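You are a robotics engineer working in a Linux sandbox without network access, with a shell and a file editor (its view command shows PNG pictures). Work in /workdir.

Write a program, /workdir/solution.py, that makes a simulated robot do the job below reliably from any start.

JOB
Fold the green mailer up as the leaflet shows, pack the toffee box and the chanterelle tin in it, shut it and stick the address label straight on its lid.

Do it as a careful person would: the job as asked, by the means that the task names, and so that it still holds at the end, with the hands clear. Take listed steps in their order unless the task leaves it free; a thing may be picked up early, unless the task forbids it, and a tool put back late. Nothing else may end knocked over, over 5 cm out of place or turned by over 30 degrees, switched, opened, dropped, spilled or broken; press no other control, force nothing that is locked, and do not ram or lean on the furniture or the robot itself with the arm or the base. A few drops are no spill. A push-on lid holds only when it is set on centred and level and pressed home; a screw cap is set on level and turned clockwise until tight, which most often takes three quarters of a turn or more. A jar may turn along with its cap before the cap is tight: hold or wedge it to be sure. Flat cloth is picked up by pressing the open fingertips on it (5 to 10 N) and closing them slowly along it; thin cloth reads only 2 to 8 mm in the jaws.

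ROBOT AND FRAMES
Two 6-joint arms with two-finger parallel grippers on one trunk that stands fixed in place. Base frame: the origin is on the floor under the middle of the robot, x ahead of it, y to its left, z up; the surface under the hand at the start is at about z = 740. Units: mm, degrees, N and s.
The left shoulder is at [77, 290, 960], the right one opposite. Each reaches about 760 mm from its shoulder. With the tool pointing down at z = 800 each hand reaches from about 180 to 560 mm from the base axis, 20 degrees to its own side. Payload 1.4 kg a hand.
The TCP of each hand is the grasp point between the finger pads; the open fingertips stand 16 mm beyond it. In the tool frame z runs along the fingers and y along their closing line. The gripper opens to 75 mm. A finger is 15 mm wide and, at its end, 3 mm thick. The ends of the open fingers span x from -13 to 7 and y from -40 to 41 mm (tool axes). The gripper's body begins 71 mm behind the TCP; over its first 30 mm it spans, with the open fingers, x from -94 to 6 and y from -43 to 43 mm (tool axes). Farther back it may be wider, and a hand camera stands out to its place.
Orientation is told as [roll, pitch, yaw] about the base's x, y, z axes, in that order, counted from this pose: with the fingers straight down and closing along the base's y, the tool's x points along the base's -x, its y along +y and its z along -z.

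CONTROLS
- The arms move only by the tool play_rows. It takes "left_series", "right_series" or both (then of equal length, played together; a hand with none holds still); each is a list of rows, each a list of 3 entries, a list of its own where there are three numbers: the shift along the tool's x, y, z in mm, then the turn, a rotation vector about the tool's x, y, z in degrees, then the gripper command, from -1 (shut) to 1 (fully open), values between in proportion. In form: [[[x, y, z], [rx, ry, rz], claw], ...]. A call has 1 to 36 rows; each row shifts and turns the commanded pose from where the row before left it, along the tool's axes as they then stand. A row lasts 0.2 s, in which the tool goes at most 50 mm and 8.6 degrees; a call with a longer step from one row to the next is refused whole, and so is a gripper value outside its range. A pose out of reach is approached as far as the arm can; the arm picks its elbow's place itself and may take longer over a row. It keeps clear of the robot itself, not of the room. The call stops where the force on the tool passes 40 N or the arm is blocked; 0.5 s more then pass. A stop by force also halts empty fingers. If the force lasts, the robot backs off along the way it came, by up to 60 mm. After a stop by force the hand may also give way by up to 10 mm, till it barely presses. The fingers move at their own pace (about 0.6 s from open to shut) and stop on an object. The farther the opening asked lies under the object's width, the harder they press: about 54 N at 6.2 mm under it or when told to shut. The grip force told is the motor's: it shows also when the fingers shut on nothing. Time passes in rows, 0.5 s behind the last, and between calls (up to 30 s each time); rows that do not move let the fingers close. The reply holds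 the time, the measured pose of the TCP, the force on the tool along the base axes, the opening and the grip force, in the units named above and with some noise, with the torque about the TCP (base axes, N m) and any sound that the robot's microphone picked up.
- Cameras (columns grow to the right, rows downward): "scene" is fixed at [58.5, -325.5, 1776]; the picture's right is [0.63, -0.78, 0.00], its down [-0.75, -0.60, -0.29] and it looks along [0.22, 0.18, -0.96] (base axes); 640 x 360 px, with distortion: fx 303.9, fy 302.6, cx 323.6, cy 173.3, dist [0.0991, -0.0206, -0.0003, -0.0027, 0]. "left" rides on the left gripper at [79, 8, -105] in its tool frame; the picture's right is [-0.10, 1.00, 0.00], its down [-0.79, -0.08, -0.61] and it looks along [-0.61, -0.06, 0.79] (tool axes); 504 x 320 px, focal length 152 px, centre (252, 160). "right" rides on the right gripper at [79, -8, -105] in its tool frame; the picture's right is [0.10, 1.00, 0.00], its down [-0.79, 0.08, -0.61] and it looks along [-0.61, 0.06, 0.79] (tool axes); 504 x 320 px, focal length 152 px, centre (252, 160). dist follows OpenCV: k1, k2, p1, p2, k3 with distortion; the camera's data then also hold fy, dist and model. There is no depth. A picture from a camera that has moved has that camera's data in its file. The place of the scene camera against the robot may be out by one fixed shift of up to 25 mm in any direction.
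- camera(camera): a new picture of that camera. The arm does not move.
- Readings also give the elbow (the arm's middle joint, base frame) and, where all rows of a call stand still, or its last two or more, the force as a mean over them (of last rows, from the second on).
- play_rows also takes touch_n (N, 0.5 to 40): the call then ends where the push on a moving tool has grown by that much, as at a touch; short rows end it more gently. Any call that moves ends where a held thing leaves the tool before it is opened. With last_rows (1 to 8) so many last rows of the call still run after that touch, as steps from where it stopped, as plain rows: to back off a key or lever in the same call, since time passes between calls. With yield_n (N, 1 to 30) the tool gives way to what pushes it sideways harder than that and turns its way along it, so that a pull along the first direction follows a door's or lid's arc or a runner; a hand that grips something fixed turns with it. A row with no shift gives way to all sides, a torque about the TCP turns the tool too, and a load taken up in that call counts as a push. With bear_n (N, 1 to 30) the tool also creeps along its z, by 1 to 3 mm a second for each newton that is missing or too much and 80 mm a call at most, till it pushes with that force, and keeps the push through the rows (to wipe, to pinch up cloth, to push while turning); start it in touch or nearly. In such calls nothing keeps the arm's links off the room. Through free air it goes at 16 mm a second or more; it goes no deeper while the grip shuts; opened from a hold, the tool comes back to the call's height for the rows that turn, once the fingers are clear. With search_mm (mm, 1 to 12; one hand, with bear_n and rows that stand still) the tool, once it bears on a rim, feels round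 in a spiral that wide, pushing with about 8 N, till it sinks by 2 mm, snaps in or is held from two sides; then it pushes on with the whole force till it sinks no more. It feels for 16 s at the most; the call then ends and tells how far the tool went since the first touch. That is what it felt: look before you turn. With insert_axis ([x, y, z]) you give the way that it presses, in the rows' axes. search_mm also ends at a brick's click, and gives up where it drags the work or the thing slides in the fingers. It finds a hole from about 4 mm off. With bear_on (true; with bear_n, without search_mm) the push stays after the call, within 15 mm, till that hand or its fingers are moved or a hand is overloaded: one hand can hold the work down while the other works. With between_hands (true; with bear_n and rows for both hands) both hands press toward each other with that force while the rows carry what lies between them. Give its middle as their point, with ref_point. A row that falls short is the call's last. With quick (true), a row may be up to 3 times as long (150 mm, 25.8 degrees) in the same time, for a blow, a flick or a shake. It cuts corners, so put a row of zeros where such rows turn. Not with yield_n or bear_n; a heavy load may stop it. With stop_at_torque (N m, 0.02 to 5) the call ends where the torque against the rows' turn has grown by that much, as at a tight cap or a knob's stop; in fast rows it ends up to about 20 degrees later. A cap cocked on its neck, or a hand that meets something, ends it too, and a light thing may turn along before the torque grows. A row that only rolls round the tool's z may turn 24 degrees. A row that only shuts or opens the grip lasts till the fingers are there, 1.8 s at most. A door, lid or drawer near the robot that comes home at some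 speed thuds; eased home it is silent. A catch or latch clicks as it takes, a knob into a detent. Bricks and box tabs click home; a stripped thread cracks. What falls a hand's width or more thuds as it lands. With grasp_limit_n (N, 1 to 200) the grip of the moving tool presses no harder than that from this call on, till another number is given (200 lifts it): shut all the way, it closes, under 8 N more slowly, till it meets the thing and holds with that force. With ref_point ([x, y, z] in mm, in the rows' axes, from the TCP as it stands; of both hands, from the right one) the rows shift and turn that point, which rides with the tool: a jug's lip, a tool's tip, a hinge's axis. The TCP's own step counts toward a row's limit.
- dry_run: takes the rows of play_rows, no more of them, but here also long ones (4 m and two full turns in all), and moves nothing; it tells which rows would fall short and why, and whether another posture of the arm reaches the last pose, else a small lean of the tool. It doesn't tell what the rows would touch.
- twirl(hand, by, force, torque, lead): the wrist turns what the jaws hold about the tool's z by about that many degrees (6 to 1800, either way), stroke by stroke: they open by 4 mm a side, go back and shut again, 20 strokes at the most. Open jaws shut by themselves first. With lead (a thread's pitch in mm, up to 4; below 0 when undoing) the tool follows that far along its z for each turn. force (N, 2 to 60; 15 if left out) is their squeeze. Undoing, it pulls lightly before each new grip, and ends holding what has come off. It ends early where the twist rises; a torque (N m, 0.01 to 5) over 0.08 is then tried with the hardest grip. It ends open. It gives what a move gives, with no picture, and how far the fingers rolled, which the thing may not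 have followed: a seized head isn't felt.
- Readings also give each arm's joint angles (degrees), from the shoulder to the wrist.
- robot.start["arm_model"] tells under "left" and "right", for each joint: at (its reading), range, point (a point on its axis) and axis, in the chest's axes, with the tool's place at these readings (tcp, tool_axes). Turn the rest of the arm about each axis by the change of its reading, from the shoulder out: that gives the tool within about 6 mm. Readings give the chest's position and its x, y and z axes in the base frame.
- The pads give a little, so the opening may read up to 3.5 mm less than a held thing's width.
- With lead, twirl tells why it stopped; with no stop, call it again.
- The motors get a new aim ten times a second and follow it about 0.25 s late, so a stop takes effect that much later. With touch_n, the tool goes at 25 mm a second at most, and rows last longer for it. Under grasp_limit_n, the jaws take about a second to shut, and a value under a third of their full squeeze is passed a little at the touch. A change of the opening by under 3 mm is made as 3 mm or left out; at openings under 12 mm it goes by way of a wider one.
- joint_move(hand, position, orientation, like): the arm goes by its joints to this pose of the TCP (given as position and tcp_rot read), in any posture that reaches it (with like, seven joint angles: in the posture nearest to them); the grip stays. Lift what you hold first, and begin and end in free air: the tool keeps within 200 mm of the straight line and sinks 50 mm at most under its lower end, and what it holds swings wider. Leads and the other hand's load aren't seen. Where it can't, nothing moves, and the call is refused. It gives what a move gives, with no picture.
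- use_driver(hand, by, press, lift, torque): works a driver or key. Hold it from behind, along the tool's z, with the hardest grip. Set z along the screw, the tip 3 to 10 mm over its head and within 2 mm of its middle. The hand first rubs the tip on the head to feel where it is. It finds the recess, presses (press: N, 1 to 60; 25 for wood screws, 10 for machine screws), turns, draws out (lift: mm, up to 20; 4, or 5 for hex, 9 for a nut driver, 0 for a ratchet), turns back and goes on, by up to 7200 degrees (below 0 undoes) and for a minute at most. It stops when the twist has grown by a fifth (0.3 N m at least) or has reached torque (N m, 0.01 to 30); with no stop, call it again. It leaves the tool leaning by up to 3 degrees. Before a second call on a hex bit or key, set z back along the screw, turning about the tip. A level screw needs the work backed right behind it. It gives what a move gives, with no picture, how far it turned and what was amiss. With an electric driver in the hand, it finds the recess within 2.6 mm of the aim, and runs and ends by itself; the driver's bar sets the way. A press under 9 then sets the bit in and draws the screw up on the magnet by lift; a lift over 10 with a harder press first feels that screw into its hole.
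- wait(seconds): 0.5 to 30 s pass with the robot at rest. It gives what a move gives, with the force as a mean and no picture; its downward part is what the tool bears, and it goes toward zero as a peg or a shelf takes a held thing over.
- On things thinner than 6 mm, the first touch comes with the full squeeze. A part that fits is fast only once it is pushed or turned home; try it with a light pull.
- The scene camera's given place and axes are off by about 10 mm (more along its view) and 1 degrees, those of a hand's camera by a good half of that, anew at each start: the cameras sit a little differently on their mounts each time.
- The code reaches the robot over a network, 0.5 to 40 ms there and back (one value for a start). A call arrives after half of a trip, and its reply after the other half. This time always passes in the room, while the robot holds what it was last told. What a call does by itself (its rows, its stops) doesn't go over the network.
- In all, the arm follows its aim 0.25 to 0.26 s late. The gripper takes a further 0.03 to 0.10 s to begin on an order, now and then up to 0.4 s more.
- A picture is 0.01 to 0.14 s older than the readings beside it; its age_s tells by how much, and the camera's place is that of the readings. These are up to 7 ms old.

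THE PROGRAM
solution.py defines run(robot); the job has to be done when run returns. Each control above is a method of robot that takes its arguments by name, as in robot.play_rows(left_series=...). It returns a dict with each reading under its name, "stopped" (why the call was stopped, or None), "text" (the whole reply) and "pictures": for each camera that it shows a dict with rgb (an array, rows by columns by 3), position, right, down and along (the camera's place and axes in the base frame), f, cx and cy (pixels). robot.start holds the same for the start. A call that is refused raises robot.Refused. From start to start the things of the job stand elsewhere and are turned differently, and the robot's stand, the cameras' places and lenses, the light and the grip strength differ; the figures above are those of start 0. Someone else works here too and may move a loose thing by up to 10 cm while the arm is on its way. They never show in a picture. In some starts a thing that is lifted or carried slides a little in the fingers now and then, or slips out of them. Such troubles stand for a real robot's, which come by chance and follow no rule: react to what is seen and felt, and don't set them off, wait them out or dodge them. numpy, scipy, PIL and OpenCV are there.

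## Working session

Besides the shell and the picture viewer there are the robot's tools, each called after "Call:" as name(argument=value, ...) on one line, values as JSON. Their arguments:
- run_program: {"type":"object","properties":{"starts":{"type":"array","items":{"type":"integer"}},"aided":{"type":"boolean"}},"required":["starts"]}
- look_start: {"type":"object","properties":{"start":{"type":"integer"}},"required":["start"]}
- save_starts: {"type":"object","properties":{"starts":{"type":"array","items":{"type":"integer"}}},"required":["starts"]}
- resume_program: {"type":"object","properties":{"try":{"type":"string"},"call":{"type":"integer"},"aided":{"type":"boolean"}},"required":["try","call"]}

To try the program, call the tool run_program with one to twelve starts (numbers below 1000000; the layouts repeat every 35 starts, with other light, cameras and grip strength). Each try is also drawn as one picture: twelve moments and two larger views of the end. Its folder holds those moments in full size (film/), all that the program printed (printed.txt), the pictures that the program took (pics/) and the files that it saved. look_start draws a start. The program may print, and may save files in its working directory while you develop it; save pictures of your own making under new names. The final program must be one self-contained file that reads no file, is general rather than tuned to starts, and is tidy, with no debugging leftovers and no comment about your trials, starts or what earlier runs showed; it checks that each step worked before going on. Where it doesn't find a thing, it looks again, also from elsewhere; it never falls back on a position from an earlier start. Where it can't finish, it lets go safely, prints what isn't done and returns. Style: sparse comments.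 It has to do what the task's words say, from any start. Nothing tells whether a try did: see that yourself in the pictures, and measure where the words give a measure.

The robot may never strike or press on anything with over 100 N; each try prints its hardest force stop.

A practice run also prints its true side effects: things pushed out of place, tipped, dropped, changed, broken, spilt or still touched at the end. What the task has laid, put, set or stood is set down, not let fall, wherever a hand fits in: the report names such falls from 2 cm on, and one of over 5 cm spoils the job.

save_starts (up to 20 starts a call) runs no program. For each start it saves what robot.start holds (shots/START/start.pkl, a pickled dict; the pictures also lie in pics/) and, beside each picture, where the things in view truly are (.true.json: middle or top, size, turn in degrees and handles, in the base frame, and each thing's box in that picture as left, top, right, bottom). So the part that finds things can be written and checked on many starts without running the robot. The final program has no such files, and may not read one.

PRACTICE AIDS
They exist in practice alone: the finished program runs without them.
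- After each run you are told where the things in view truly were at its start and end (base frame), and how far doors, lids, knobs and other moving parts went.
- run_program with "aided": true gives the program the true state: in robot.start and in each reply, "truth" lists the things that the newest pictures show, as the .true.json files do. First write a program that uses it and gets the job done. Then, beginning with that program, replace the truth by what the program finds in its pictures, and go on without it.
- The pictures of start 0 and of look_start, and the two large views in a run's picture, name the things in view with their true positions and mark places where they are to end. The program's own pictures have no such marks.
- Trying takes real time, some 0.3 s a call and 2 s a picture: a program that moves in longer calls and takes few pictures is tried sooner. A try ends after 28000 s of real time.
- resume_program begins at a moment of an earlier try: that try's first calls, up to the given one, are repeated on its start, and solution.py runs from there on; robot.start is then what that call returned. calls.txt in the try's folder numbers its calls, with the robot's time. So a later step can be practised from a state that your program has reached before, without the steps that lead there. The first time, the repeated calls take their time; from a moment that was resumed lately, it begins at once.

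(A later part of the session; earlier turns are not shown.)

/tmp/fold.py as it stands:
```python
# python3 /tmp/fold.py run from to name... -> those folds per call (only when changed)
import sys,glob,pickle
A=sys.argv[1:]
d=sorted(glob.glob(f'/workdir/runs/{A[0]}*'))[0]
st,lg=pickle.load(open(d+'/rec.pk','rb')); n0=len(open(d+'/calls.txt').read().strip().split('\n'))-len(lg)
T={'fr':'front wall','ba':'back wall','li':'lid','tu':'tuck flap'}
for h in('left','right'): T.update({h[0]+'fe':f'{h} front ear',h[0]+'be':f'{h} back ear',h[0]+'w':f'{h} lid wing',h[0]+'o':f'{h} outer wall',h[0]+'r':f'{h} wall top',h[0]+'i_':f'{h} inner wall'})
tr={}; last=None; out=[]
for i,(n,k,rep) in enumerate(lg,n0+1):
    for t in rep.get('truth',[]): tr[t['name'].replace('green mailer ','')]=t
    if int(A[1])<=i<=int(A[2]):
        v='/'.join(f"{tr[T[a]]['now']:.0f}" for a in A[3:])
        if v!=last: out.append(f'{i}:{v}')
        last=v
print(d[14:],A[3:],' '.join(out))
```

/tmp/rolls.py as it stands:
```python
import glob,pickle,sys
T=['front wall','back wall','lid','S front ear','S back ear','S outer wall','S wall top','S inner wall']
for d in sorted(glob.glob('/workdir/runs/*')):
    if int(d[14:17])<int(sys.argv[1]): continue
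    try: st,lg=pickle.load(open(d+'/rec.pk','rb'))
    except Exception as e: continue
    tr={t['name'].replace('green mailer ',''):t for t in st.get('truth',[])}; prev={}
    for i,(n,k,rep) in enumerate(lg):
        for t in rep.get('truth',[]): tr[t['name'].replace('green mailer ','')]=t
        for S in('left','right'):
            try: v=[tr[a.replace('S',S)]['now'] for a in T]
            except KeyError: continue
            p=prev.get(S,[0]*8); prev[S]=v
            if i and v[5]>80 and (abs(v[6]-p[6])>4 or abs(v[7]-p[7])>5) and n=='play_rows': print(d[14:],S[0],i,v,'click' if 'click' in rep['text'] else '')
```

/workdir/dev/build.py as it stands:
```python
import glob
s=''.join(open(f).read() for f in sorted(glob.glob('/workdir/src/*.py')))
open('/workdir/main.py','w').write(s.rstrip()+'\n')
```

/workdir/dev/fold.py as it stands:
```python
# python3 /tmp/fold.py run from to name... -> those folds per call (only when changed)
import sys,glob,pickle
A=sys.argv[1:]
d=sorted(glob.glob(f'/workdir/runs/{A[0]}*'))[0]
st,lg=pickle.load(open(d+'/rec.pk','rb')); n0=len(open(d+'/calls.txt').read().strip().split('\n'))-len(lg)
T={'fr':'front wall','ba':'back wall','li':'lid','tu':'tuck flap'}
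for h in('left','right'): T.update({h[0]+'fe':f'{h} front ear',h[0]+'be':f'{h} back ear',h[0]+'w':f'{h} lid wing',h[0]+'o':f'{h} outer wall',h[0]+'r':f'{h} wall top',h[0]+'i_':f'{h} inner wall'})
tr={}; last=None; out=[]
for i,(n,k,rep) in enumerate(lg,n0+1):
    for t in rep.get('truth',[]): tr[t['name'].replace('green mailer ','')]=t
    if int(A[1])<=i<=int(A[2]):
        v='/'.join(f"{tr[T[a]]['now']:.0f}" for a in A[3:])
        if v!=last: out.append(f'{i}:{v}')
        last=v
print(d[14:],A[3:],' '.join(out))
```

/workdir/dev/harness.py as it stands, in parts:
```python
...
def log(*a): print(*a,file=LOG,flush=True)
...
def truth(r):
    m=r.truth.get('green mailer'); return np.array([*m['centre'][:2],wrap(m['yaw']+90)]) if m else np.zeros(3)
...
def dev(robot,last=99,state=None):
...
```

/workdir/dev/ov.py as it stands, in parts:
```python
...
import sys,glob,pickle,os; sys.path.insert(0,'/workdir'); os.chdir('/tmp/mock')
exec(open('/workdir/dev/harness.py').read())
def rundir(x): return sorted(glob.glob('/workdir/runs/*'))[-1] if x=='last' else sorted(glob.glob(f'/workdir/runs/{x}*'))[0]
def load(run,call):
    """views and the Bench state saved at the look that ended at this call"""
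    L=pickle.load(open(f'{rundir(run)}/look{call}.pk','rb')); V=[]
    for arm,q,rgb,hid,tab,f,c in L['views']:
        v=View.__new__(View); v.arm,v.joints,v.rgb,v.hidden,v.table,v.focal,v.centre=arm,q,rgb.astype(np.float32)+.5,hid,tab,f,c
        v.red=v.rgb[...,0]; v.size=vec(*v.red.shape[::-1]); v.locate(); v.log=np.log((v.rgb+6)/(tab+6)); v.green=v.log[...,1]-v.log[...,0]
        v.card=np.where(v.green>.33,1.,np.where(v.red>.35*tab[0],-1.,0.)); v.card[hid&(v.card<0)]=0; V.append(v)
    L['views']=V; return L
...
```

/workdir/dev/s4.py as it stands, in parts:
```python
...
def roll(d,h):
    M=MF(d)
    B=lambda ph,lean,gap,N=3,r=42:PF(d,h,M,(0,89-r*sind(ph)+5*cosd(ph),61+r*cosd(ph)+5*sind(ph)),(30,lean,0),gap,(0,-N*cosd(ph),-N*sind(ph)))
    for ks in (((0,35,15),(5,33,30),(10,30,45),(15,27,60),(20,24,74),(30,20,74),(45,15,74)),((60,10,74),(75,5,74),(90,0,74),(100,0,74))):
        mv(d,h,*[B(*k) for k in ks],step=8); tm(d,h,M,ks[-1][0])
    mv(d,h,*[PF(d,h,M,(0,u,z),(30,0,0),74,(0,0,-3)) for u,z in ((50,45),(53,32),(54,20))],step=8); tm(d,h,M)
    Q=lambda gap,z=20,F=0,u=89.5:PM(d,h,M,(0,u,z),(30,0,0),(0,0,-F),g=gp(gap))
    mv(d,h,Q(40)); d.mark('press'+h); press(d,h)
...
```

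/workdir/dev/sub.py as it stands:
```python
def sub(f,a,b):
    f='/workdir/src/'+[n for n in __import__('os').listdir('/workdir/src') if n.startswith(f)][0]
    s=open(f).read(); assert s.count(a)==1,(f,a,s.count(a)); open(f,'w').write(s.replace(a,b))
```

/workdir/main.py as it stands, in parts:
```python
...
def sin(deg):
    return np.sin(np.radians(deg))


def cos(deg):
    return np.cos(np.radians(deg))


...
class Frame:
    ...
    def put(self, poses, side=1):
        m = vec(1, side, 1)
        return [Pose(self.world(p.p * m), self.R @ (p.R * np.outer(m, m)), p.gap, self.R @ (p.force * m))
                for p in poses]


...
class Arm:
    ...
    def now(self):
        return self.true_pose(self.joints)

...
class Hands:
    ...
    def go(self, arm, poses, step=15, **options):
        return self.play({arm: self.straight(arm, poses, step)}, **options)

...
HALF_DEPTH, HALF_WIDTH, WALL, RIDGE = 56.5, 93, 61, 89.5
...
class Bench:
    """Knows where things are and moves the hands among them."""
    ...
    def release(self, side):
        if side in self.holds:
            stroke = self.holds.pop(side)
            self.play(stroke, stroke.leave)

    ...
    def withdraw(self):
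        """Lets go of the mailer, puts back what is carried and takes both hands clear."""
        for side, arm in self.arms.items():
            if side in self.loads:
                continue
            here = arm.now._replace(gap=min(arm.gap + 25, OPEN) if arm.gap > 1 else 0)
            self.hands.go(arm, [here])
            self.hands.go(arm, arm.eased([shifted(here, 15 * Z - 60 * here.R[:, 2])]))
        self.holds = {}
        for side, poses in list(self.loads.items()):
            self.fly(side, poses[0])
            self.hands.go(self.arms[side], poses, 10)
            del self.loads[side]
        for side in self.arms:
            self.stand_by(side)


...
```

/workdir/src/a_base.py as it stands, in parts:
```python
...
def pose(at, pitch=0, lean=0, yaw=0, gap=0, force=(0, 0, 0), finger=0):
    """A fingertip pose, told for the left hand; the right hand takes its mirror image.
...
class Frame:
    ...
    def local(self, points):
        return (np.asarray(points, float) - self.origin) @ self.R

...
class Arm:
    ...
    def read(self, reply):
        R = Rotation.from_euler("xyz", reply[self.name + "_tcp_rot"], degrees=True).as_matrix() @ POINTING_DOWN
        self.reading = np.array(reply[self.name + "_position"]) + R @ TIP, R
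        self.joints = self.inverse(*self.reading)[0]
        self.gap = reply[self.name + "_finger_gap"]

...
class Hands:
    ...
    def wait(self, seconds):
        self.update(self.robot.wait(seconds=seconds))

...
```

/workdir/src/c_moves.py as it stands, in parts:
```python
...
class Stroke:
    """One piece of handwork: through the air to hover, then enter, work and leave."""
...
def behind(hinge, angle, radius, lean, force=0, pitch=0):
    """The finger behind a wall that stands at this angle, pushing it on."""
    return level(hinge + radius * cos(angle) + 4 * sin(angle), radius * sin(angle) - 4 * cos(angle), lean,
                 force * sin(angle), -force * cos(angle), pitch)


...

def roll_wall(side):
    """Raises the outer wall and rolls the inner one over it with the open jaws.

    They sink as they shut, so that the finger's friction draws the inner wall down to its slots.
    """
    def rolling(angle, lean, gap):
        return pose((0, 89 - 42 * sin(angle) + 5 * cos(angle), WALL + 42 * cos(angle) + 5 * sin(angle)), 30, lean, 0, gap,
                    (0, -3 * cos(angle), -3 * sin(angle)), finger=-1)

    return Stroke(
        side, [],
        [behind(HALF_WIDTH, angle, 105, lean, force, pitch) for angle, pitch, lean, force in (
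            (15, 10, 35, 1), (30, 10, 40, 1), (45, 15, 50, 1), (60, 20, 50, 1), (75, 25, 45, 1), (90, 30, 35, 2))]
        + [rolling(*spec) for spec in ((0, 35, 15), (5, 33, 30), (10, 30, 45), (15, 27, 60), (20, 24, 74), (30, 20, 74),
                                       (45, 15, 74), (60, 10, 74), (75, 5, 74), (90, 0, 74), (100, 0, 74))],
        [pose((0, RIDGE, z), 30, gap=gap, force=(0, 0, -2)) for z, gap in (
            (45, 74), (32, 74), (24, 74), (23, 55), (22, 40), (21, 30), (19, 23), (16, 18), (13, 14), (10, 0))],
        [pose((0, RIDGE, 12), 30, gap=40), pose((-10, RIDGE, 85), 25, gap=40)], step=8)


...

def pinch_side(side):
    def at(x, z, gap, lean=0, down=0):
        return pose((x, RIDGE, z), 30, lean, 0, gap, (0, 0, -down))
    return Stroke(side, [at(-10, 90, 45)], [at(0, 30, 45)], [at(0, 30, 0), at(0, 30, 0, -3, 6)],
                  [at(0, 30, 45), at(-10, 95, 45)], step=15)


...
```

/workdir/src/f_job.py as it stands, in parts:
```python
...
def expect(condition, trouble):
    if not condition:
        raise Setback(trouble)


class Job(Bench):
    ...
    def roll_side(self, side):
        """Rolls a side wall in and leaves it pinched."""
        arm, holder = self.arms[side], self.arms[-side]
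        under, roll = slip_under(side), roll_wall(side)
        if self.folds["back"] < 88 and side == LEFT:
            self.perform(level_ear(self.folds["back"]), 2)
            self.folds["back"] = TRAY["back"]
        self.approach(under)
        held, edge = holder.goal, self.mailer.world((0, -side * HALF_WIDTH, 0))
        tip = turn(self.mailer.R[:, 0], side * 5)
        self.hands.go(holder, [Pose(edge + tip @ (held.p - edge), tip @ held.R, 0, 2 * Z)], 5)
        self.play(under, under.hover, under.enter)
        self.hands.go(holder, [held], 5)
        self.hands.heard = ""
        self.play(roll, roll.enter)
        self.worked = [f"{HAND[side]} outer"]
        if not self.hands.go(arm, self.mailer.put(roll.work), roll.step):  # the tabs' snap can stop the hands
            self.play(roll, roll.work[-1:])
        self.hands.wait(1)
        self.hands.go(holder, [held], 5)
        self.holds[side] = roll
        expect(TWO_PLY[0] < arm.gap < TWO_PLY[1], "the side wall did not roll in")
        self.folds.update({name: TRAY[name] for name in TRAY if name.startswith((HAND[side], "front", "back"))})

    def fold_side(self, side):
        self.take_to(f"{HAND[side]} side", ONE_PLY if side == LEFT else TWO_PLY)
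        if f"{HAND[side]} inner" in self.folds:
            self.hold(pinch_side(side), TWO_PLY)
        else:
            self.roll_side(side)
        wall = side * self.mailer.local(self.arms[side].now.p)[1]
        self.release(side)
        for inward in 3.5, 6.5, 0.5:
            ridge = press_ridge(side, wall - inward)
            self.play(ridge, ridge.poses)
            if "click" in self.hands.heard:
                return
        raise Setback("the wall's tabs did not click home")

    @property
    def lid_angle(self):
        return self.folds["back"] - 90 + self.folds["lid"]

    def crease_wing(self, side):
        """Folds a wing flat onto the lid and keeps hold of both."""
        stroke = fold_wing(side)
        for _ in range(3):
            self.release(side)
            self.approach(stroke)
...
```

```bash
cd /workdir; tail -12 runs/091*/log.txt; cat /tmp/tr.py; python3 /tmp/fold.py 091 22 34 'left outer wall' 'left wall top' 'left inner wall' 'back wall' 2>&1 | tail -15; tail -8 runs/091*/calls.txt | cut -c1-200
```

```text
T [ 0. 90. 21.] 30 89.5 84.4 89.5 89.4 89.5 91.4 71.0
 [212] l  off [-0.1 -7.8 -1.8] F [ 0.  0. -2.] felt [-1. -1.  2.] gap 23.5
T [ 0. 90. 19.] 23 89.5 84.4 89.4 89.4 89.0 90.4 73.2
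 [213] l  off [-0.1 -7.6  0.1] F [ 0.  0. -2.] felt [-3.  1. 10.] gap 19.6
T [ 0. 90. 16.] 18 89.5 84.4 89.5 89.4 89.3 85.0 80.6
  > 214 ['stopped in row 1 (left hand): the held thing left the tool; the commanded pose is now the measured one']
 [215] l  off [-2.8 -0.6 -2.5] F [ 0.  0. -2.] felt [-0. -0. -2.] gap 13.7
T [ 0. 90. 13.] 14 89.4 84.4 89.5 89.5 89.8 69.5 108.7
 [216] l  off [-3.1 -0.9 -0.6] F [ 0.  0. -2.] felt [ 1. -2.  6.] gap 8.4
 [218] r  off [-1.4 -4.1 -2.5] F [ 0.  0. -8.] felt [2. 0. 9.] gap 2.2
!! [225] Setback: the wall's tabs did not click home.
## 6 FAIL @225 237s [409. -52. -10.] fr89 ba84 li-32 tu7 lfe86 lbe83 lo50 lr51 li64 rfe79 rbe80  
# trace: python3 /tmp/tr.py run from to  -> truth folds + hand tips per call
import sys; A=sys.argv[1:]; sys.argv=['x']; exec(open('/workdir/dev/ov.py').read())
d=rundir(A[0]); st,lg=pickle.load(open(d+'/rec.pk','rb')); n0=len(open(d+'/calls.txt').read().strip().split('\n'))-len(lg)
class R: truth={}
r=R(); r.truth={}
for t in st.get('truth',[]): r.truth[t['name'].replace('green mailer ','')]=t
for i,(n,k,rep) in enumerate(lg,n0+1):
    for t in rep.get('truth',[]): r.truth[t['name'].replace('green mailer ','')]=t
    if int(A[1])<=i<=int(A[2]) and n!='camera':
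        M=Frame.on_table(*truth(r)); o=''
        for h in('left','right'):
            if n!='play_rows' or h+'_series' in k:
                Rm=Rotation.from_euler('xyz',rep[h+'_tcp_rot'],degrees=True).as_matrix()@POINTING_DOWN
                o+=f" {h[0]}{M.local(np.array(rep[h+'_position'])+Rm@TIP).round()} F{(np.array(rep[h+'_contact_force'])@M.R).round()} g{rep[h+'_finger_gap']}"
        print(i,n[:4],o,truth(r),tfolds(r),rep['stopped'] or '')
091_start2 ['left outer wall', 'left wall top', 'left inner wall', 'back wall'] 
218 422.3 s play_rows
219 425.1 s play_rows
220 432.8 s play_rows
221 434.7 s play_rows
222 442.5 s play_rows
223 444.2 s play_rows
224 451.9 s play_rows
225 453.7 s play_rows
```

```bash
cd /workdir; python3 - <<'E'
import pickle,glob
for d in sorted(glob.glob('runs/091*')+glob.glob('runs/046*')):
    try: st,lg=pickle.load(open(d+'/rec.pk','rb'))
    except Exception as e: print(d,e); continue
    print(d,len(lg))
    for i,(n,k,rep) in enumerate(lg):
        tr={t['name']:t for t in rep.get('truth',[])}
        if '091' in d and i<25: continue
        v=[t['now'] for nme,t in tr.items() if any(nme.endswith(x) for x in('left outer wall','left wall top','left inner wall','back wall'))]
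        print(i,n,v,rep.get('stopped'),rep.get('left_finger_gap'),rep.get('left_grasp_force'),rep.get('left_contact_force'),rep.get('right_contact_force'),[l for l in rep['text'].splitlines() if 'heard' in l])
    if '091' in d: print([t for nme,t in tr.items() if 'left' in nme and ('inner' in nme or 'top' in nme or 'tab' in nme)], list(tr))
E
```

```text
runs/046_start10 [Errno 2] No such file or directory: 'runs/046_start10/rec.pk'
runs/091_start2 39
25 play_rows [73.2, 89.0, 90.4, 84.4] None 23.5 0.4 [-1.4, -0.9, 2.1] [-0.7, -0.4, 8.5] []
26 play_rows [80.6, 89.3, 85.0, 84.4] None 19.6 17.4 [-2.9, 1.2, 9.5] [-0.6, -1.5, 9.5] []
27 play_rows [89.8, 108.6, 69.6, 84.4] stopped in row 1 (left hand): the held thing left the tool; the commanded pose is now the measured one 13.7 0.0 [-0.8, -0.1, 0.4] [-0.3, 0.2, 1.0] []
28 play_rows [89.8, 108.7, 69.5, 84.4] None 13.7 0.0 [-0.1, -0.4, -2.3] [1.8, 1.1, 11.0] []
29 play_rows [90.0, 110.3, 69.8, 84.4] None 8.4 54.5 [0.7, -2.3, 5.6] [0.4, 0.9, 9.5] []
30 wait [90.0, 110.3, 69.8, 84.4] None 8.4 54.8 [-0.2, -1.5, 4.6] [-0.2, 1.0, 8.5] []
31 play_rows [90.0, 110.3, 69.8, 84.4] None 8.4 54.8 [-0.4, -2.4, 5.3] [2.2, 0.0, 8.7] []
32 play_rows [69.5, 109.1, 89.8] None 40.3 0.1 [-1.9, 1.6, -1.0] [0.6, 0.4, 9.0] []
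33 play_rows [69.6, 108.7, 89.8] None 4.8 0.0 [-2.3, 2.4, 1.1] [0.7, -0.1, 9.9] []
34 play_rows [69.6, 108.7, 89.8] None 4.8 0.0 [1.7, -0.7, -2.0] [-0.3, 0.0, 8.2] []
35 play_rows [69.6, 108.5, 89.8] None 4.8 0.1 [0.1, -0.3, -1.5] [-0.1, -1.3, 10.3] []
36 play_rows [69.6, 108.4, 89.8] None 4.8 0.0 [0.9, 0.5, -1.7] [-0.4, 0.6, 8.0] []
37 play_rows [64.3, 51.4, 50.0] None 4.8 0.0 [0.5, 0.2, -1.2] [-0.8, -0.1, 9.7] []
38 play_rows [64.3, 51.4, 50.0] None 4.8 0.1 [0.7, 0.8, -1.0] [0.3, 0.0, 8.9] []
[{'name': 'green mailer left inner wall', 'centre': [428.0, 48.0, 802.0], 'handles': [[424.0, 27.0, 808.0]], 'moves': 'turns', 'axis': [0.98, -0.18, 0.0], 'pivot': [433.0, 77.0, 795.0], 'now': 64.3, 'shut_open': [90.0, 0.0]}, {'name': 'green mailer left wall top', 'centre': [433.0, 77.0, 792.0], 'moves': 'turns', 'axis': [0.98, -0.18, 0.0], 'pivot': [433.0, 78.0, 788.0], 'now': 51.4, 'shut_open': [90.0, 0.0]}] ['green mailer', 'toffee box', 'green mailer inside', 'chanterelle tin', 'address label', 'green mailer right front ear', 'green mailer left inner wall', 'green mailer front wall', 'green mailer left wall top', 'green mailer left front ear', 'green mailer left outer wall', 'green mailer left back ear', 'green mailer right outer wall', 'green mailer right back ear', 'green mailer left lid wing', 'green mailer right wall top']
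```

```bash
cd /workdir
cat > solution.py <<'E'
exec(open('/workdir/dev/harness.py').read()); main.ATTEMPTS=1
V=int(open('/tmp/variant').read()); open('/tmp/variant','w').write(str(V+1))
def st(r):
    o,g,i=[r.truth[k]['now'] for k in('left outer wall','left wall top','left inner wall')]
    return f"bw{r.truth['back wall']['now']} {o} {g} {i} u{93+61*cos(o)+7*cos(o+g)+62*cos(o+g+i):.1f} h{61*sin(o)+7*sin(o+g)+62*sin(o+g+i):.2f} gap{r.last.get('left_finger_gap')} gf{r.last.get('left_grasp_force')} {r.last.get('left_contact_force')}"
def rolling(angle, lean, gap, R=42, F=3):
    return pose((0, 89 - R * sin(angle) + 5 * cos(angle), WALL + R * cos(angle) + 5 * sin(angle)), 30, lean, 0, gap,(0, -F * cos(angle), -F * sin(angle)), finger=-1)
_play0=Bench.play
def bplay(s,stroke,*parts,frame=None):
    r=s.hands.robot; a=s.arms[stroke.side]
    if len(stroke.enter)==17 and parts[0] is stroke.enter:
        _play0(s,stroke,stroke.enter[:11]); log('T',st(r))
        specs=[(30,20,74),(45,15,74,36),(60,10,74,28,4),(75,5,74,22,5),(90,0,74,20,7),(105,0,74,20,8),(120,0,74,22,8),(115,0,74,30,5),(115,0,74,40)]
        for sp in specs:
            _play0(s,stroke,[rolling(*sp)]); log('T',sp,st(r),s.mailer.local(a.now.p).round())
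        def at(z,gap,down=2): return s.mailer.put([pose((0, RIDGE, z), 30, gap=gap, force=(0, 0, -down))])
        for z,gap in ((32,74),(24,74),(22,40),(22,23),(22,0)):
            s.hands.go(a,at(z,gap),8); log('T',z,gap,st(r),s.hands.heard)
        s.hands.wait(1); log('T wait',st(r),s.hands.heard)
        for lim,z in ((12,22),(12,17),(6,17),(6,12),(3,12),(3,8)):
            s.hands.go(a,at(z,0,2*lim if z<22 else 2),1,grasp_limit_n=lim); s.hands.wait(1); log('T lim',lim,z,st(r),s.mailer.local(a.now.p).round(),s.hands.heard)
        s.hands.go(a,at(10,0),8,grasp_limit_n=200)
        stroke.work[:]=stroke.work[-1:]
    else: _play0(s,stroke,*parts,frame=frame)
Bench.play=bplay
def run(robot): dev(robot,6,(86,5,2))
E
```

```text
(no output)
```

Call:
resume_program(try="086_start2", call=186, aided=true)

```text
start 2: the program ran to its end; ended at 469 s after 46 calls; force stops 0; side effects: parcel front is still touched; picture: runs/092_start2/film.png
truly, at the start (base frame, mm): green mailer middle [548.0, -29.0, 741.0], turned 120.0 degrees; toffee box middle [450.0, 341.0, 749.0], turned -72.0 degrees; green mailer inside top [544.0, -31.0, 743.0], turned 120.0 degrees; chanterelle tin middle [338.0, 261.0, 749.0], turned -165.0 degrees; address label middle [485.0, -396.0, 815.0], turned -53.0 degrees; green mailer tuck flap middle [328.0, -158.0, 741.0], turned to -0.0 degrees (shut 90.0, open 0.0); green mailer lid middle [399.0, -116.0, 741.0], turned to -0.0 degrees (shut 90.0, open 0.0); green mailer right lid wing middle [345.0, -26.0, 741.0], turned to 0.0 degrees (shut 90.0, open 0.0); green mailer right inner wall middle [451.0, 136.0, 741.0], turned to 0.0 degrees (shut 90.0, open 0.0); green mailer right wall top middle [468.0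, 107.0, 741.0], turned to 0.0 degrees (shut 90.0, open 0.0); green mailer back wall middle [472.0, -73.0, 741.0], turned to -0.0 degrees (shut 90.0, open 0.0); green mailer left lid wing middle [451.0, -207.0, 741.0], turned to 0.0 degrees (shut 90.0, open 0.0); green mailer right back ear middle [416.0, 27.0, 741.0], turned to 0.0 degrees (shut 90.0, open 0.0); green mailer right outer wall middle [485.0, 78.0, 741.0], turned to -0.0 degrees (shut 90.0, open 0.0); green mailer left back ear middle [532.0, -172.0, 741.0], turned to 0.0 degrees (shut 90.0, open 0.0); green mailer right front ear middle [564.0, 113.0, 741.0], turned to -0.0 degrees (shut 90.0, open 0.0)
truly, at the end (base frame, mm): green mailer middle [407.0, -50.0, 741.0], turned -100.0 degrees; toffee box middle [450.0, 341.0, 749.0], turned -72.0 degrees; green mailer inside top [411.0, -50.0, 743.0], turned -100.0 degrees; chanterelle tin middle [328.0, 336.0, 749.0], turned -167.0 degrees; address label middle [485.0, -396.0, 815.0], turned -53.0 degrees; green mailer right front ear middle [359.0, -137.0, 771.0], turned to 79.2 degrees (shut 90.0, open 0.0); green mailer left wall top middle [422.0, 39.0, 803.0], turned to 80.6 degrees (shut 90.0, open 0.0); green mailer front wall middle [351.0, -40.0, 772.0], turned to 89.7 degrees (shut 90.0, open 0.0); green mailer left inner wall middle [421.0, 35.0, 774.0], turned to 98.7 degrees (shut 90.0, open 0.0); green mailer left outer wall middle [423.0, 42.0, 772.0], turned to 89.6 degrees (shut 90.0, open 0.0); green mailer left front ear middle [391.0, 45.0, 771.0], turned to 89.5 degrees (shut 90.0, open 0.0); green mailer left back ear middle [454.0, 34.0, 772.0], turned to 89.5 degrees (shut 90.0, open 0.0); green mailer right outer wall middle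 [385.0, -172.0, 742.0], turned to 0.6 degrees (shut 90.0, open 0.0); green mailer right back ear middle [423.0, -148.0, 772.0], turned to 79.7 degrees (shut 90.0, open 0.0); green mailer left lid wing middle [513.0, 38.0, 849.0], turned to 0.2 degrees (shut 90.0, open 0.0); green mailer right wall top middle [380.0, -205.0, 742.0], turned to 0.4 degrees (shut 90.0, open 0.0)
truly, parts that move: green mailer tuck flap turns from 90 (shut) to 0 (open) degrees: -0 at the start, -0 to -0 on the way, -0 at the end; green mailer lid turns from 90 (shut) to 0 (open) degrees: -0 at the start, -31.8 to -0 on the way, -31.8 at the end; green mailer right lid wing turns from 90 (shut) to 0 (open) degrees: 0 at the start, 0 to 0 on the way, 0 at the end; green mailer right inner wall turns from 90 (shut) to 0 (open) degrees: 0 at the start, 0 to 0.3 on the way, 0.3 at the end; green mailer right wall top turns from 90 (shut) to 0 (open) degrees: 0 at the start, -0.2 to 0.5 on the way, 0.4 at the end; green mailer back wall turns from 90 (shut) to 0 (open) degrees: -0 at the start, -0 to 92.2 on the way, 87.9 at the end; green mailer left lid wing turns from 90 (shut) to 0 (open) degrees: 0 at the start, 0 to 0.3 on the way, 0.2 at the end; green mailer right back ear turns from 90 (shut) to 0 (open) degrees: 0 at the start, 0 to 79.8 on the way, 79.7 at the end
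6 ok 232
```

```bash
cd /workdir; d=$(ls -d runs/* | tail -1); grep -E '^(T|##|!!|  >)' $d/log.txt
```

```text
T bw86.2 90.1 14.5 5.3 u70.0 h126.07 gap73.9 gf0.1 [2.2, -0.7, 0.3]
T (30, 20, 74) bw86.2 90.4 19.1 8.1 u61.5 h122.54 gap73.9 gf0.1 [-2.2, 2.6, 1.5] [  2. 105.  88.]
T (45, 15, 74, 36) bw86.2 90.4 28.5 12.3 u48.4 h113.78 gap73.9 gf0.1 [3.0, -0.2, 2.3] [  3. 102.  80.]
T (60, 10, 74, 28, 4) bw86.2 90.4 44.9 11.9 u35.5 h99.51 gap73.9 gf0.5 [-3.3, 3.2, 4.5] [ 2. 99. 73.]
T (75, 5, 74, 22, 5) bw86.2 90.3 60.5 11.6 u27.5 h83.16 gap73.9 gf0.6 [-2.0, 1.2, 4.8] [ 1. 99. 67.]
T (90, 0, 74, 20, 7) bw86.2 90.3 69.1 16.4 u24.3 h68.00 gap73.9 gf0.4 [-0.8, 0.0, 5.5] [ -0. 100.  63.]
T (105, 0, 74, 20, 8) bw86.2 90.0 76.7 24.3 u25.3 h50.78 gap74.2 gf1.6 [-1.9, -0.4, 5.3] [ -1. 102.  56.]
T (120, 0, 74, 22, 8) bw86.2 89.6 83.5 36.4 u32.5 h31.31 gap74.2 gf1.5 [1.2, -4.7, 4.7] [ -1. 104.  51.]
T (115, 0, 74, 30, 5) bw86.2 87.9 91.1 34.6 u36.6 h26.77 gap73.9 gf0.5 [-3.2, 3.0, 4.9] [ -2. 101.  49.]
T (115, 0, 74, 40) bw86.2 87.8 91.3 31.5 u35.0 h29.50 gap73.9 gf0.1 [-1.5, 2.0, 2.9] [-1. 92. 46.]
T 32 74 bw84.2 88.0 92.0 39.9 u40.6 h21.19 gap73.9 gf0.8 [-1.1, -0.6, 3.2] 
T 24 74 bw84.3 88.3 92.4 47.4 u46.4 h14.74 gap73.9 gf0.4 [0.6, -0.1, 3.1] 
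T 22 40 bw84.4 88.8 92.5 62.5 u59.9 h5.20 gap40.0 gf1.1 [-0.9, -1.5, 2.1] 
T 22 23 bw84.5 89.1 92.5 70.2 u67.6 h1.90 gap23.2 gf1.6 [-0.2, -2.8, 1.1] 
T 22 0 bw84.5 90.0 68.2 111.8 u86.5 h1.60 gap8.4 gf54.8 [0.4, -0.5, 2.7] 
T wait bw84.5 90.0 68.2 111.8 u86.5 h1.60 gap8.4 gf54.8 [0.3, -0.7, 3.4] 
T lim 12 22 bw84.5 90.0 68.2 111.8 u86.5 h1.60 gap9.0 gf14.1 [-2.0, -0.3, 1.9] [ 1. 87. 19.] 
  > 216 ['heard: click, click']
T lim 12 17 bw87.7 89.7 80.8 99.5 u86.4 h0.15 gap9.2 gf10.0 [3.6, -4.9, 9.9] [-7. 89.  5.] heard: click, click
T lim 6 17 bw87.8 89.7 80.8 99.5 u86.4 h0.15 gap9.5 gf6.0 [0.1, -0.9, 0.4] [-14.  91.   4.] heard: click, click
T lim 6 12 bw87.8 89.8 80.9 99.5 u86.5 h0.13 gap9.5 gf5.9 [-2.7, 0.3, 7.5] [-14.  91.   2.] heard: click, click
T lim 3 12 bw87.8 89.7 80.9 99.5 u86.5 h0.14 gap9.2 gf5.3 [-1.3, -0.4, 0.5] [-11.  90.   2.] heard: click, click
T lim 3 8 bw87.9 89.7 80.9 99.5 u86.5 h0.14 gap9.2 gf5.7 [-3.8, 1.8, 7.0] [-10.  91.   1.] heard: click, click
## 6 ok @232 283s [407. -50. -10.] fr90 ba88 li-32 tu7 lfe90 lbe90 lo90 lr81 li99 rfe79 rbe80  
```

```bash
cd /workdir; cat /tmp/sub.py; python3 - <<'E'
exec(open('/tmp/sub.py').read())
s=open('src/c_moves.py').read()
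a=s.index('def roll_wall(side):'); b=s.index('def pinch_side(side):')
new='''def on_side_wall(z, gap, down=0):
    return pose((0, RIDGE, z), 30, gap=gap, force=(0, 0, -down))


def roll_wall(side):
    """Raises the outer wall and rolls the inner one over it with the open jaws, slowly and near the ridge."""
    def rolling(angle, lean, gap=74, radius=42, force=3):
        return pose((0, 89 - radius * sin(angle) + 5 * cos(angle), WALL + radius * cos(angle) + 5 * sin(angle)), 30, lean, 0,
                    gap, (0, -force * cos(angle), -force * sin(angle)), finger=-1)

    return Stroke(
        side, [],
        [behind(HALF_WIDTH, angle, 105, lean, force, pitch) for angle, pitch, lean, force in (
            (15, 10, 35, 1), (30, 10, 40, 1), (45, 15, 50, 1), (60, 20, 50, 1), (75, 25, 45, 1), (90, 30, 35, 2))]
        + [rolling(*spec) for spec in ((0, 35, 15), (5, 33, 30), (10, 30, 45), (15, 27, 60), (20, 24), (30, 20))],
        [rolling(angle, lean, 74, radius, force) for angle, lean, radius, force in (
            (45, 15, 36, 3), (60, 10, 28, 4), (75, 5, 24, 5), (90, 0, 23, 6), (105, 0, 24, 7), (115, 0, 30, 5), (115, 0, 40, 3))]
        + [on_side_wall(z, gap, 2) for z, gap in ((32, 74), (26, 74), (26, 55), (26, 40), (26, 30), (26, 23), (26, 0))],
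        [on_side_wall(20, 40), on_side_wall(90, 40)], step=8)


'''
open('src/c_moves.py','w').write(s[:a]+new+s[b:])
sub('f','''        if not self.hands.go(arm, self.mailer.put(roll.work), roll.step):  # the tabs' snap can stop the hands''','''        if not self.hands.go(arm, self.mailer.put(roll.work), 2):  # the tabs' snap can stop the hands''')
s=open('src/f_job.py').read()
a=s.index('        wall = side * self.mailer.local'); b=s.index('    @property\n    def lid_angle')
new='''        for squeeze in 12, 20, 8, 28:
            if "click" not in self.hands.heard:
                self.seat_tabs(side, squeeze)
        self.release(side)
        expect("click" in self.hands.heard, "the wall's tabs did not click home")

    def seat_tabs(self, side, squeeze):
        """In a light pinch the pads slide down the side wall and draw its tabs into their slots."""
        def go(step, *specs, **options):
            self.hands.go(self.arms[side], self.mailer.put([on_side_wall(*spec) for spec in specs], side), step, **options)

        go(8, (26, 0), grasp_limit_n=squeeze)
        self.hands.wait(1)
        go(1, (22, 0, 18 + squeeze / 2))
        self.hands.wait(1)
        go(8, (20, 0), (20, 17), (28, 17), grasp_limit_n=200)

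'''
open('src/f_job.py','w').write(s[:a]+new+s[b:])
E
python3 dev/build.py; grep -n "grasp_limit\|LID_HEIGHT + 2" src/*.py
```

```text
def sub(f,a,b):
    f='/workdir/src/'+[n for n in __import__('os').listdir('/workdir/src') if n.startswith(f)][0]
    s=open(f).read(); assert s.count(a)==1,(f,a,s.count(a)); open(f,'w').write(s.replace(a,b))
src/f_job.py:155:        self.hands.grip(arm, 0, grasp_limit_n=20)
src/f_job.py:191:            self.hands.grip(arm, width + 10, grasp_limit_n=200)
src/f_job.py:314:        go(8, (26, 0), grasp_limit_n=squeeze)
src/f_job.py:318:        go(8, (20, 0), (20, 17), (28, 17), grasp_limit_n=200)
```

```bash
cd /workdir; python3 - <<'E'
exec(open('/tmp/sub.py').read())
sub('f','''        go(8, (26, 0), grasp_limit_n=squeeze)
        self.hands.wait(1)
        go(1, (22, 0, 18 + squeeze / 2))
        self.hands.wait(1)
        go(8, (20, 0), (20, 17), (28, 17), grasp_limit_n=200)
''','''        push = 18 + squeeze / 2
        go(8, (26, 0))
        go(8, (26, 0), grasp_limit_n=squeeze)
        self.hands.wait(1)
        go(1, (22, 0, push))
        self.hands.wait(1)
        go(8, (22, 14, push), (26, 14), grasp_limit_n=200)
''')
sub('e','''            self.hands.go(arm, [here])
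''','''            self.hands.go(arm, [here], grasp_limit_n=200)
''')
E
python3 dev/build.py; cat > solution.py <<'E'
exec(open('/workdir/dev/harness.py').read()); main.ATTEMPTS=2
def run(robot): dev(robot,99,(86,5,2))
E
cat /tmp/sum.py
```

```text
import sys,glob,re
A=sys.argv[1:]
D=sorted(glob.glob('/workdir/runs/*'))[-int(A[0]):] if len(A[0])<3 else [d for a in A for d in glob.glob(f'/workdir/runs/{a}*')]
for d in D:
    try: L=open(d+'/log.txt').read().split('\n')
    except: print(d,'no log'); continue
    ok=[l for l in L if l.startswith('##')]
    print('=====',d[14:],' '.join(l.split()[1]+l.split()[3] for l in ok),sum(int(l.split()[4][:-1]) for l in ok),'s')
    for l in L:
        if l.startswith('!!') or 'FAILED' in l or (l.startswith('  >') and 'heard: click' not in l): print('  ',l[:170])
    if ok: print('  ',ok[-1][:230])
```

Call:
resume_program(try="086_start2", call=186, aided=true)

```text
start 2: the program ran to its end; ended at 826 s after 223 calls; force stops 0; side effects: none; picture: runs/093_start2/film.png
truly, at the start (base frame, mm): green mailer middle [548.0, -29.0, 741.0], turned 120.0 degrees; toffee box middle [450.0, 341.0, 749.0], turned -72.0 degrees; green mailer inside top [544.0, -31.0, 743.0], turned 120.0 degrees; chanterelle tin middle [338.0, 261.0, 749.0], turned -165.0 degrees; address label middle [485.0, -396.0, 815.0], turned -53.0 degrees; green mailer tuck flap middle [328.0, -158.0, 741.0], turned to -0.0 degrees (shut 90.0, open 0.0); green mailer lid middle [399.0, -116.0, 741.0], turned to -0.0 degrees (shut 90.0, open 0.0); green mailer right lid wing middle [345.0, -26.0, 741.0], turned to 0.0 degrees (shut 90.0, open 0.0); green mailer right inner wall middle [451.0, 136.0, 741.0], turned to 0.0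 degrees (shut 90.0, open 0.0); green mailer right wall top middle [468.0, 107.0, 741.0], turned to 0.0 degrees (shut 90.0, open 0.0); green mailer back wall middle [472.0, -73.0, 741.0], turned to -0.0 degrees (shut 90.0, open 0.0); green mailer left lid wing middle [451.0, -207.0, 741.0], turned to 0.0 degrees (shut 90.0, open 0.0); green mailer right back ear middle [416.0, 27.0, 741.0], turned to 0.0 degrees (shut 90.0, open 0.0); green mailer right outer wall middle [485.0, 78.0, 741.0], turned to -0.0 degrees (shut 90.0, open 0.0); green mailer left back ear middle [532.0, -172.0, 741.0], turned to 0.0 degrees (shut 90.0, open 0.0); green mailer right front ear middle [564.0, 113.0, 741.0], turned to -0.0 degrees (shut 90.0, open 0.0)
truly, at the end (base frame, mm): green mailer middle [503.0, -25.0, 741.0], turned -91.0 degrees; chanterelle tin middle [493.0, -28.0, 770.0], turned 93.0 degrees; address label middle [485.0, -396.0, 815.0], turned -53.0 degrees; green mailer right lid wing middle [499.0, -104.0, 820.0], turned to 98.7 degrees (shut 90.0, open 0.0); green mailer right wall top middle [501.0, -115.0, 803.0], turned to 80.0 degrees (shut 90.0, open 0.0); green mailer left lid wing middle [503.0, 52.0, 820.0], turned to 102.9 degrees (shut 90.0, open 0.0); green mailer left wall top middle [504.0, 65.0, 803.0], turned to 83.1 degrees (shut 90.0, open 0.0); green mailer right outer wall middle [500.0, -118.0, 772.0], turned to 89.6 degrees (shut 90.0, open 0.0); green mailer tuck flap middle [447.0, -24.0, 864.0], turned to 53.8 degrees (shut 90.0, open 0.0); green mailer left outer wall middle [505.0, 68.0, 772.0], turned to 89.6 degrees (shut 90.0, open 0.0); label feeder middle [505.0, -380.0, 777.0], turned -53.0 degrees; green mailer lid middle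 [516.0, -25.0, 837.0], turned to 50.8 degrees (shut 90.0, open 0.0); green mailer front wall middle [446.0, -24.0, 772.0], turned to 90.6 degrees (shut 90.0, open 0.0); green mailer back wall middle [559.0, -26.0, 772.0], turned to 90.5 degrees (shut 90.0, open 0.0); flower wreath middle [460.0, -573.0, 818.0], turned -90.0 degrees
truly, parts that move: green mailer tuck flap turns from 90 (shut) to 0 (open) degrees: -0 at the start, -0 to 114 on the way, 53.8 at the end; green mailer lid turns from 90 (shut) to 0 (open) degrees: -0 at the start, -31.8 to 87.8 on the way, 50.8 at the end; green mailer right lid wing turns from 90 (shut) to 0 (open) degrees: 0 at the start, -1 to 172 on the way, 98.7 at the end; green mailer right inner wall turns from 90 (shut) to 0 (open) degrees: 0 at the start, 0 to 110.9 on the way, 99.3 at the end; green mailer right wall top turns from 90 (shut) to 0 (open) degrees: 0 at the start, -0.2 to 80.1 on the way, 80 at the end; green mailer back wall turns from 90 (shut) to 0 (open) degrees: -0 at the start, -0 to 92.4 on the way, 90.5 at the end; green mailer left lid wing turns from 90 (shut) to 0 (open) degrees: 0 at the start, 0 to 172 on the way, 102.9 at the end; green mailer right back ear turns from 90 (shut) to 0 (open) degrees: 0 at the start, 0 to 90 on the way, 89.5 at the end
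11 FAIL 409
```

```bash
cd /workdir; d=$(ls -d runs/* | tail -1); grep -E '^(T|##|!!|  >)' $d/log.txt | cut -c1-220
```

```text
  > 206 ['heard: click, click']
## 6 ok @209 156s [407. -49. -10.] fr90 ba88 li-32 tu7 lfe90 lbe90 lo90 lr81 li98 rfe79 rbe80  
!! [225] Setback: the side wall did not roll in.
  > 251 ['heard: click, click']
## 7 ok @255 258s [412. -33. -14.] fr88 ba88 li-32 tu7 lfe90 lbe90 lo90 lr79 li101 rfe90 rbe90 ro90 rr79 ri100  
## 8 ok @273 49s [404. -25. -10.] fr89 ba89 li-31 tu8 lfe90 lbe90 lo90 lr79 li100 rfe90 rbe90 ro90 rr79 ri100  tof[-2. -0. 12.]90 cha[-138.  342.    9.]-157
## 9 ok @288 34s [404. -25. -10.] fr89 ba89 li-31 tu8 lfe90 lbe90 lo90 lr79 li100 rfe90 rbe90 ro90 rr79 ri100  tof[-2. -0. 12.]90 cha[-2. -0. 30.]91
## 10 ok @362 265s [401. -37.   4.] fr90 ba91 li4 tu66 lfe90 lbe90 lw104 lo90 lr83 li96 rfe90 rbe90 rw99 ro90 rr80 ri99  
!! [381] Setback: the lid did not stay shut.
!! [409] Setback: the lid did not stay shut.
## 11 FAIL @409 145s [503. -25.  -1.] fr91 ba91 li51 tu54 lfe90 lbe90 lw103 lo90 lr83 li96 rfe90 rbe90 rw99 ro90 rr80 ri99  
```

```bash
cd /workdir; python3 /tmp/rolls.py 93; python3 /tmp/tr.py 093 210 255 | sed 's/lfe.*li[0-9]* rfe/rfe/' | cut -c1-200
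```

```text
093_start2 l 10 [89.3, 85.9, -31.8, 89.8, 89.9, 90.3, 22.6, 5.7] 
093_start2 l 11 [89.4, 85.9, -31.8, 89.6, 89.6, 90.0, 88.8, 35.0] 
093_start2 l 12 [89.3, 85.4, -31.8, 89.6, 89.5, 90.0, 69.0, 111.0] 
093_start2 l 18 [89.2, 85.4, -31.8, 89.5, 89.5, 89.8, 77.2, 103.1] 
093_start2 r 56 [89.3, 88.2, -31.7, 89.9, 89.9, 90.3, 25.1, 5.9] 
093_start2 r 57 [88.6, 88.2, -31.7, 89.1, 89.1, 85.6, 74.9, 57.6] 
093_start2 r 58 [86.4, 88.2, -31.7, 89.8, 89.8, 90.3, 69.4, 110.7] 
093_start2 r 64 [86.6, 88.2, -31.7, 89.6, 89.6, 90.1, 79.7, 100.6] click
210 play  r[-67. -95. 109.] F[-0. -0. -2.] g36.1 [407. -49. -10.] fr90 ba88 li-32 rfe79 rbe80 
211 play  l[-15.  85.  97.] F[ 3. -1. -0.] g45.4 [407. -49. -10.] fr90 ba88 li-32 rfe79 rbe80 
214 play  l[-7. 81. 38.] F[-3.  2.  6.] g8.7 [408. -54. -10.] fr90 ba88 li-32 rfe79 rbe80 
215 play  l[-4. 84. 38.] F[-2. -1.  6.] g8.7 [412. -30. -15.] fr90 ba88 li-32 rfe79 rbe80 
216 play  r[  -6. -241.   51.] F[-2. -0.  1.] g0.0 [413. -30. -15.] fr90 ba88 li-32 rfe79 rbe80 
218 play  l[-2. 86. 41.] F[ 1. -1.  1.] g8.7 [417. -23. -14.] fr90 ba88 li-32 rfe79 rbe80 
219 play  r[  -6. -220.   11.] F[-0. -1.  1.] g0.0 [418. -22. -14.] fr90 ba88 li-32 rfe79 rbe80 
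220 play  l[-5. 81. 38.] F[2. 2. 6.] g8.7 [416. -22. -14.] fr90 ba88 li-32 rfe79 rbe80 
221 play  r[  -2. -105.   97.] F[-3. -4.  0.] g73.9 [416. -22. -14.] fr90 ba88 li-32 rfe79 rbe80 
222 play  r[ -13. -108.   49.] F[-2. -3.  1.] g73.9 [416. -22. -14.] fr90 ba88 li-32 rfe79 rbe80 
223 play  r[ -4. -86.  28.] F[1. 0. 0.] g2.0 [414. -26. -14.] fr89 ba88 li-32 rfe89 rbe80 
224 wait  l[-4. 82. 38.] F[0. 0. 6.] g8.7 r[ -4. -86.  28.] F[1. 1. 0.] g2.0 [414. -26. -14.] fr89 ba88 li-32 rfe89 rbe80 
225 play  l[-4. 82. 38.] F[-0.  0.  6.] g8.7 [414. -26. -14.] fr89 ba88 li-32 rfe89 rbe80 
226 play  l[-6. 84. 36.] F[-1.  0. -0.] g33.6 [414. -26. -14.] fr89 ba88 li-32 rfe89 rbe80 
227 play  l[-36.  83. 101.] F[ 3. -0. -0.] g33.6 [414. -27. -14.] fr89 ba88 li-32 rfe89 rbe80 
228 play  r[ -2. -88.  28.] F[-1. -1.  1.] g26.9 [414. -26. -15.] fr89 ba88 li-32 rfe80 rbe80 
229 play  r[-32. -86.  95.] F[-0. -0. -1.] g26.9 [414. -26. -15.] fr89 ba88 li-32 rfe80 rbe80 
230 play  l[-123.  178.  173.] F[ 0. -1.  0.] g75.0 [414. -26. -15.] fr89 ba88 li-32 rfe80 rbe80 
231 play  r[ -19. -225.  175.] F[-0. -1. -1.] g75.0 [414. -26. -15.] fr89 ba88 li-32 rfe80 rbe80 
234 play  l[-13.  87. 100.] F[-2.  0.  2.] g45.1 [414. -26. -15.] fr89 ba88 li-32 tu7 rfe80 rbe80 
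237 play  l[-5. 81. 37.] F[-1.  2.  6.] g8.7 [413. -29. -14.] fr89 ba88 li-32 tu7 rfe79 rbe80 
238 play  r[  -6. -248.   51.] F[ 3. -1. -0.] g0.0 [413. -29. -14.] fr89 ba88 li-32 tu7 rfe79 rbe80 
240 play  l[-2. 85. 39.] F[ 0. -1.  1.] g8.7 [414. -28. -14.] fr89 ba88 li-32 tu7 rfe79 rbe80 
241 play  r[   1. -219.    7.] F[-2. -3.  1.] g0.0 [417. -25. -14.] fr89 ba88 li-32 tu7 rfe79 rbe80 
242 play  l[-6. 81. 36.] F[-2.  6.  9.] g9.0 [416. -24. -14.] fr89 ba88 li-32 tu7 rfe79 rbe80 ro3 rr1 ri1 
243 play  r[   2. -104.   97.] F[-2. -2.  1.] g74.2 [415. -25. -14.] fr89 ba88 li-32 tu7 rfe90 rbe90 ro90 rr25 ri6 
244 play  r[ -2. -97.  52.] F[-1. -1.  2.] g74.2 [415. -25. -14.] fr89 ba88 li-32 tu7 rfe89 rbe89 ro86 rr75 ri58 
245 play  r[ -3. -84.  28.] F[-0.  0.  3.] g8.4 [414. -29. -14.] fr86 ba88 li-32 tu7 rfe90 rbe90 ro90 rr69 ri111 
246 wait  l[-5. 81. 37.] F[-1.  1.  8.] g8.7 r[ -3. -84.  28.] F[-0. -1.  3.] g8.4 [414. -29. -14.] fr86 ba88 li-32 tu7 rfe90 rbe90 ro90 rr69 ri111 
247 play  l[-5. 81. 37.] F[-1.  2.  8.] g8.7 [414. -29. -14.] fr86 ba88 li-32 tu7 rfe90 rbe90 ro90 rr69 ri111 
248 play  r[ -2. -84.  28.] F[ 0. -0.  2.] g8.4 [414. -29. -14.] fr86 ba88 li-32 tu7 rfe90 rbe90 ro90 rr69 ri111 
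249 play  r[ -2. -84.  28.] F[-2. -2.  4.] g9.0 [414. -29. -14.] fr86 ba88 li-32 tu7 rfe90 rbe90 ro90 rr69 ri111 
250 wait  l[-5. 81. 37.] F[1. 2. 8.] g8.7 r[ -2. -84.  28.] F[-2. -2.  3.] g9.0 [414. -29. -14.] fr86 ba88 li-32 tu7 rfe90 rbe90 ro90 rr70 ri111 
251 play  r[ -4. -87.  24.] F[ 1.  3. 14.] g9.0 [414. -29. -14.] fr87 ba88 li-32 tu7 rfe90 rbe90 ro90 rr80 ri101 
252 play  r[ -7. -87.  18.] F[ 4.  3. 11.] g9.2 [414. -29. -14.] fr87 ba88 li-32 tu7 rfe90 rbe90 ro90 rr80 ri101 
253 wait  l[-5. 81. 37.] F[-1.  2.  8.] g8.7 r[ -7. -87.  18.] F[ 4.  2. 10.] g9.2 [414. -29. -14.] fr87 ba88 li-32 tu7 rfe90 rbe90 ro90 rr80 ri101 
254 play  r[ -4. -83.  26.] F[-0. -0. -2.] g14.3 [412. -33. -14.] fr88 ba88 li-32 tu7 rfe90 rbe90 ro90 rr79 ri100 
255 play  r[ -1. -81.  90.] F[ 0. -1. -1.] g40.3 [412. -33. -14.] fr88 ba88 li-32 tu7 rfe90 rbe90 ro90 rr79 ri100 
```

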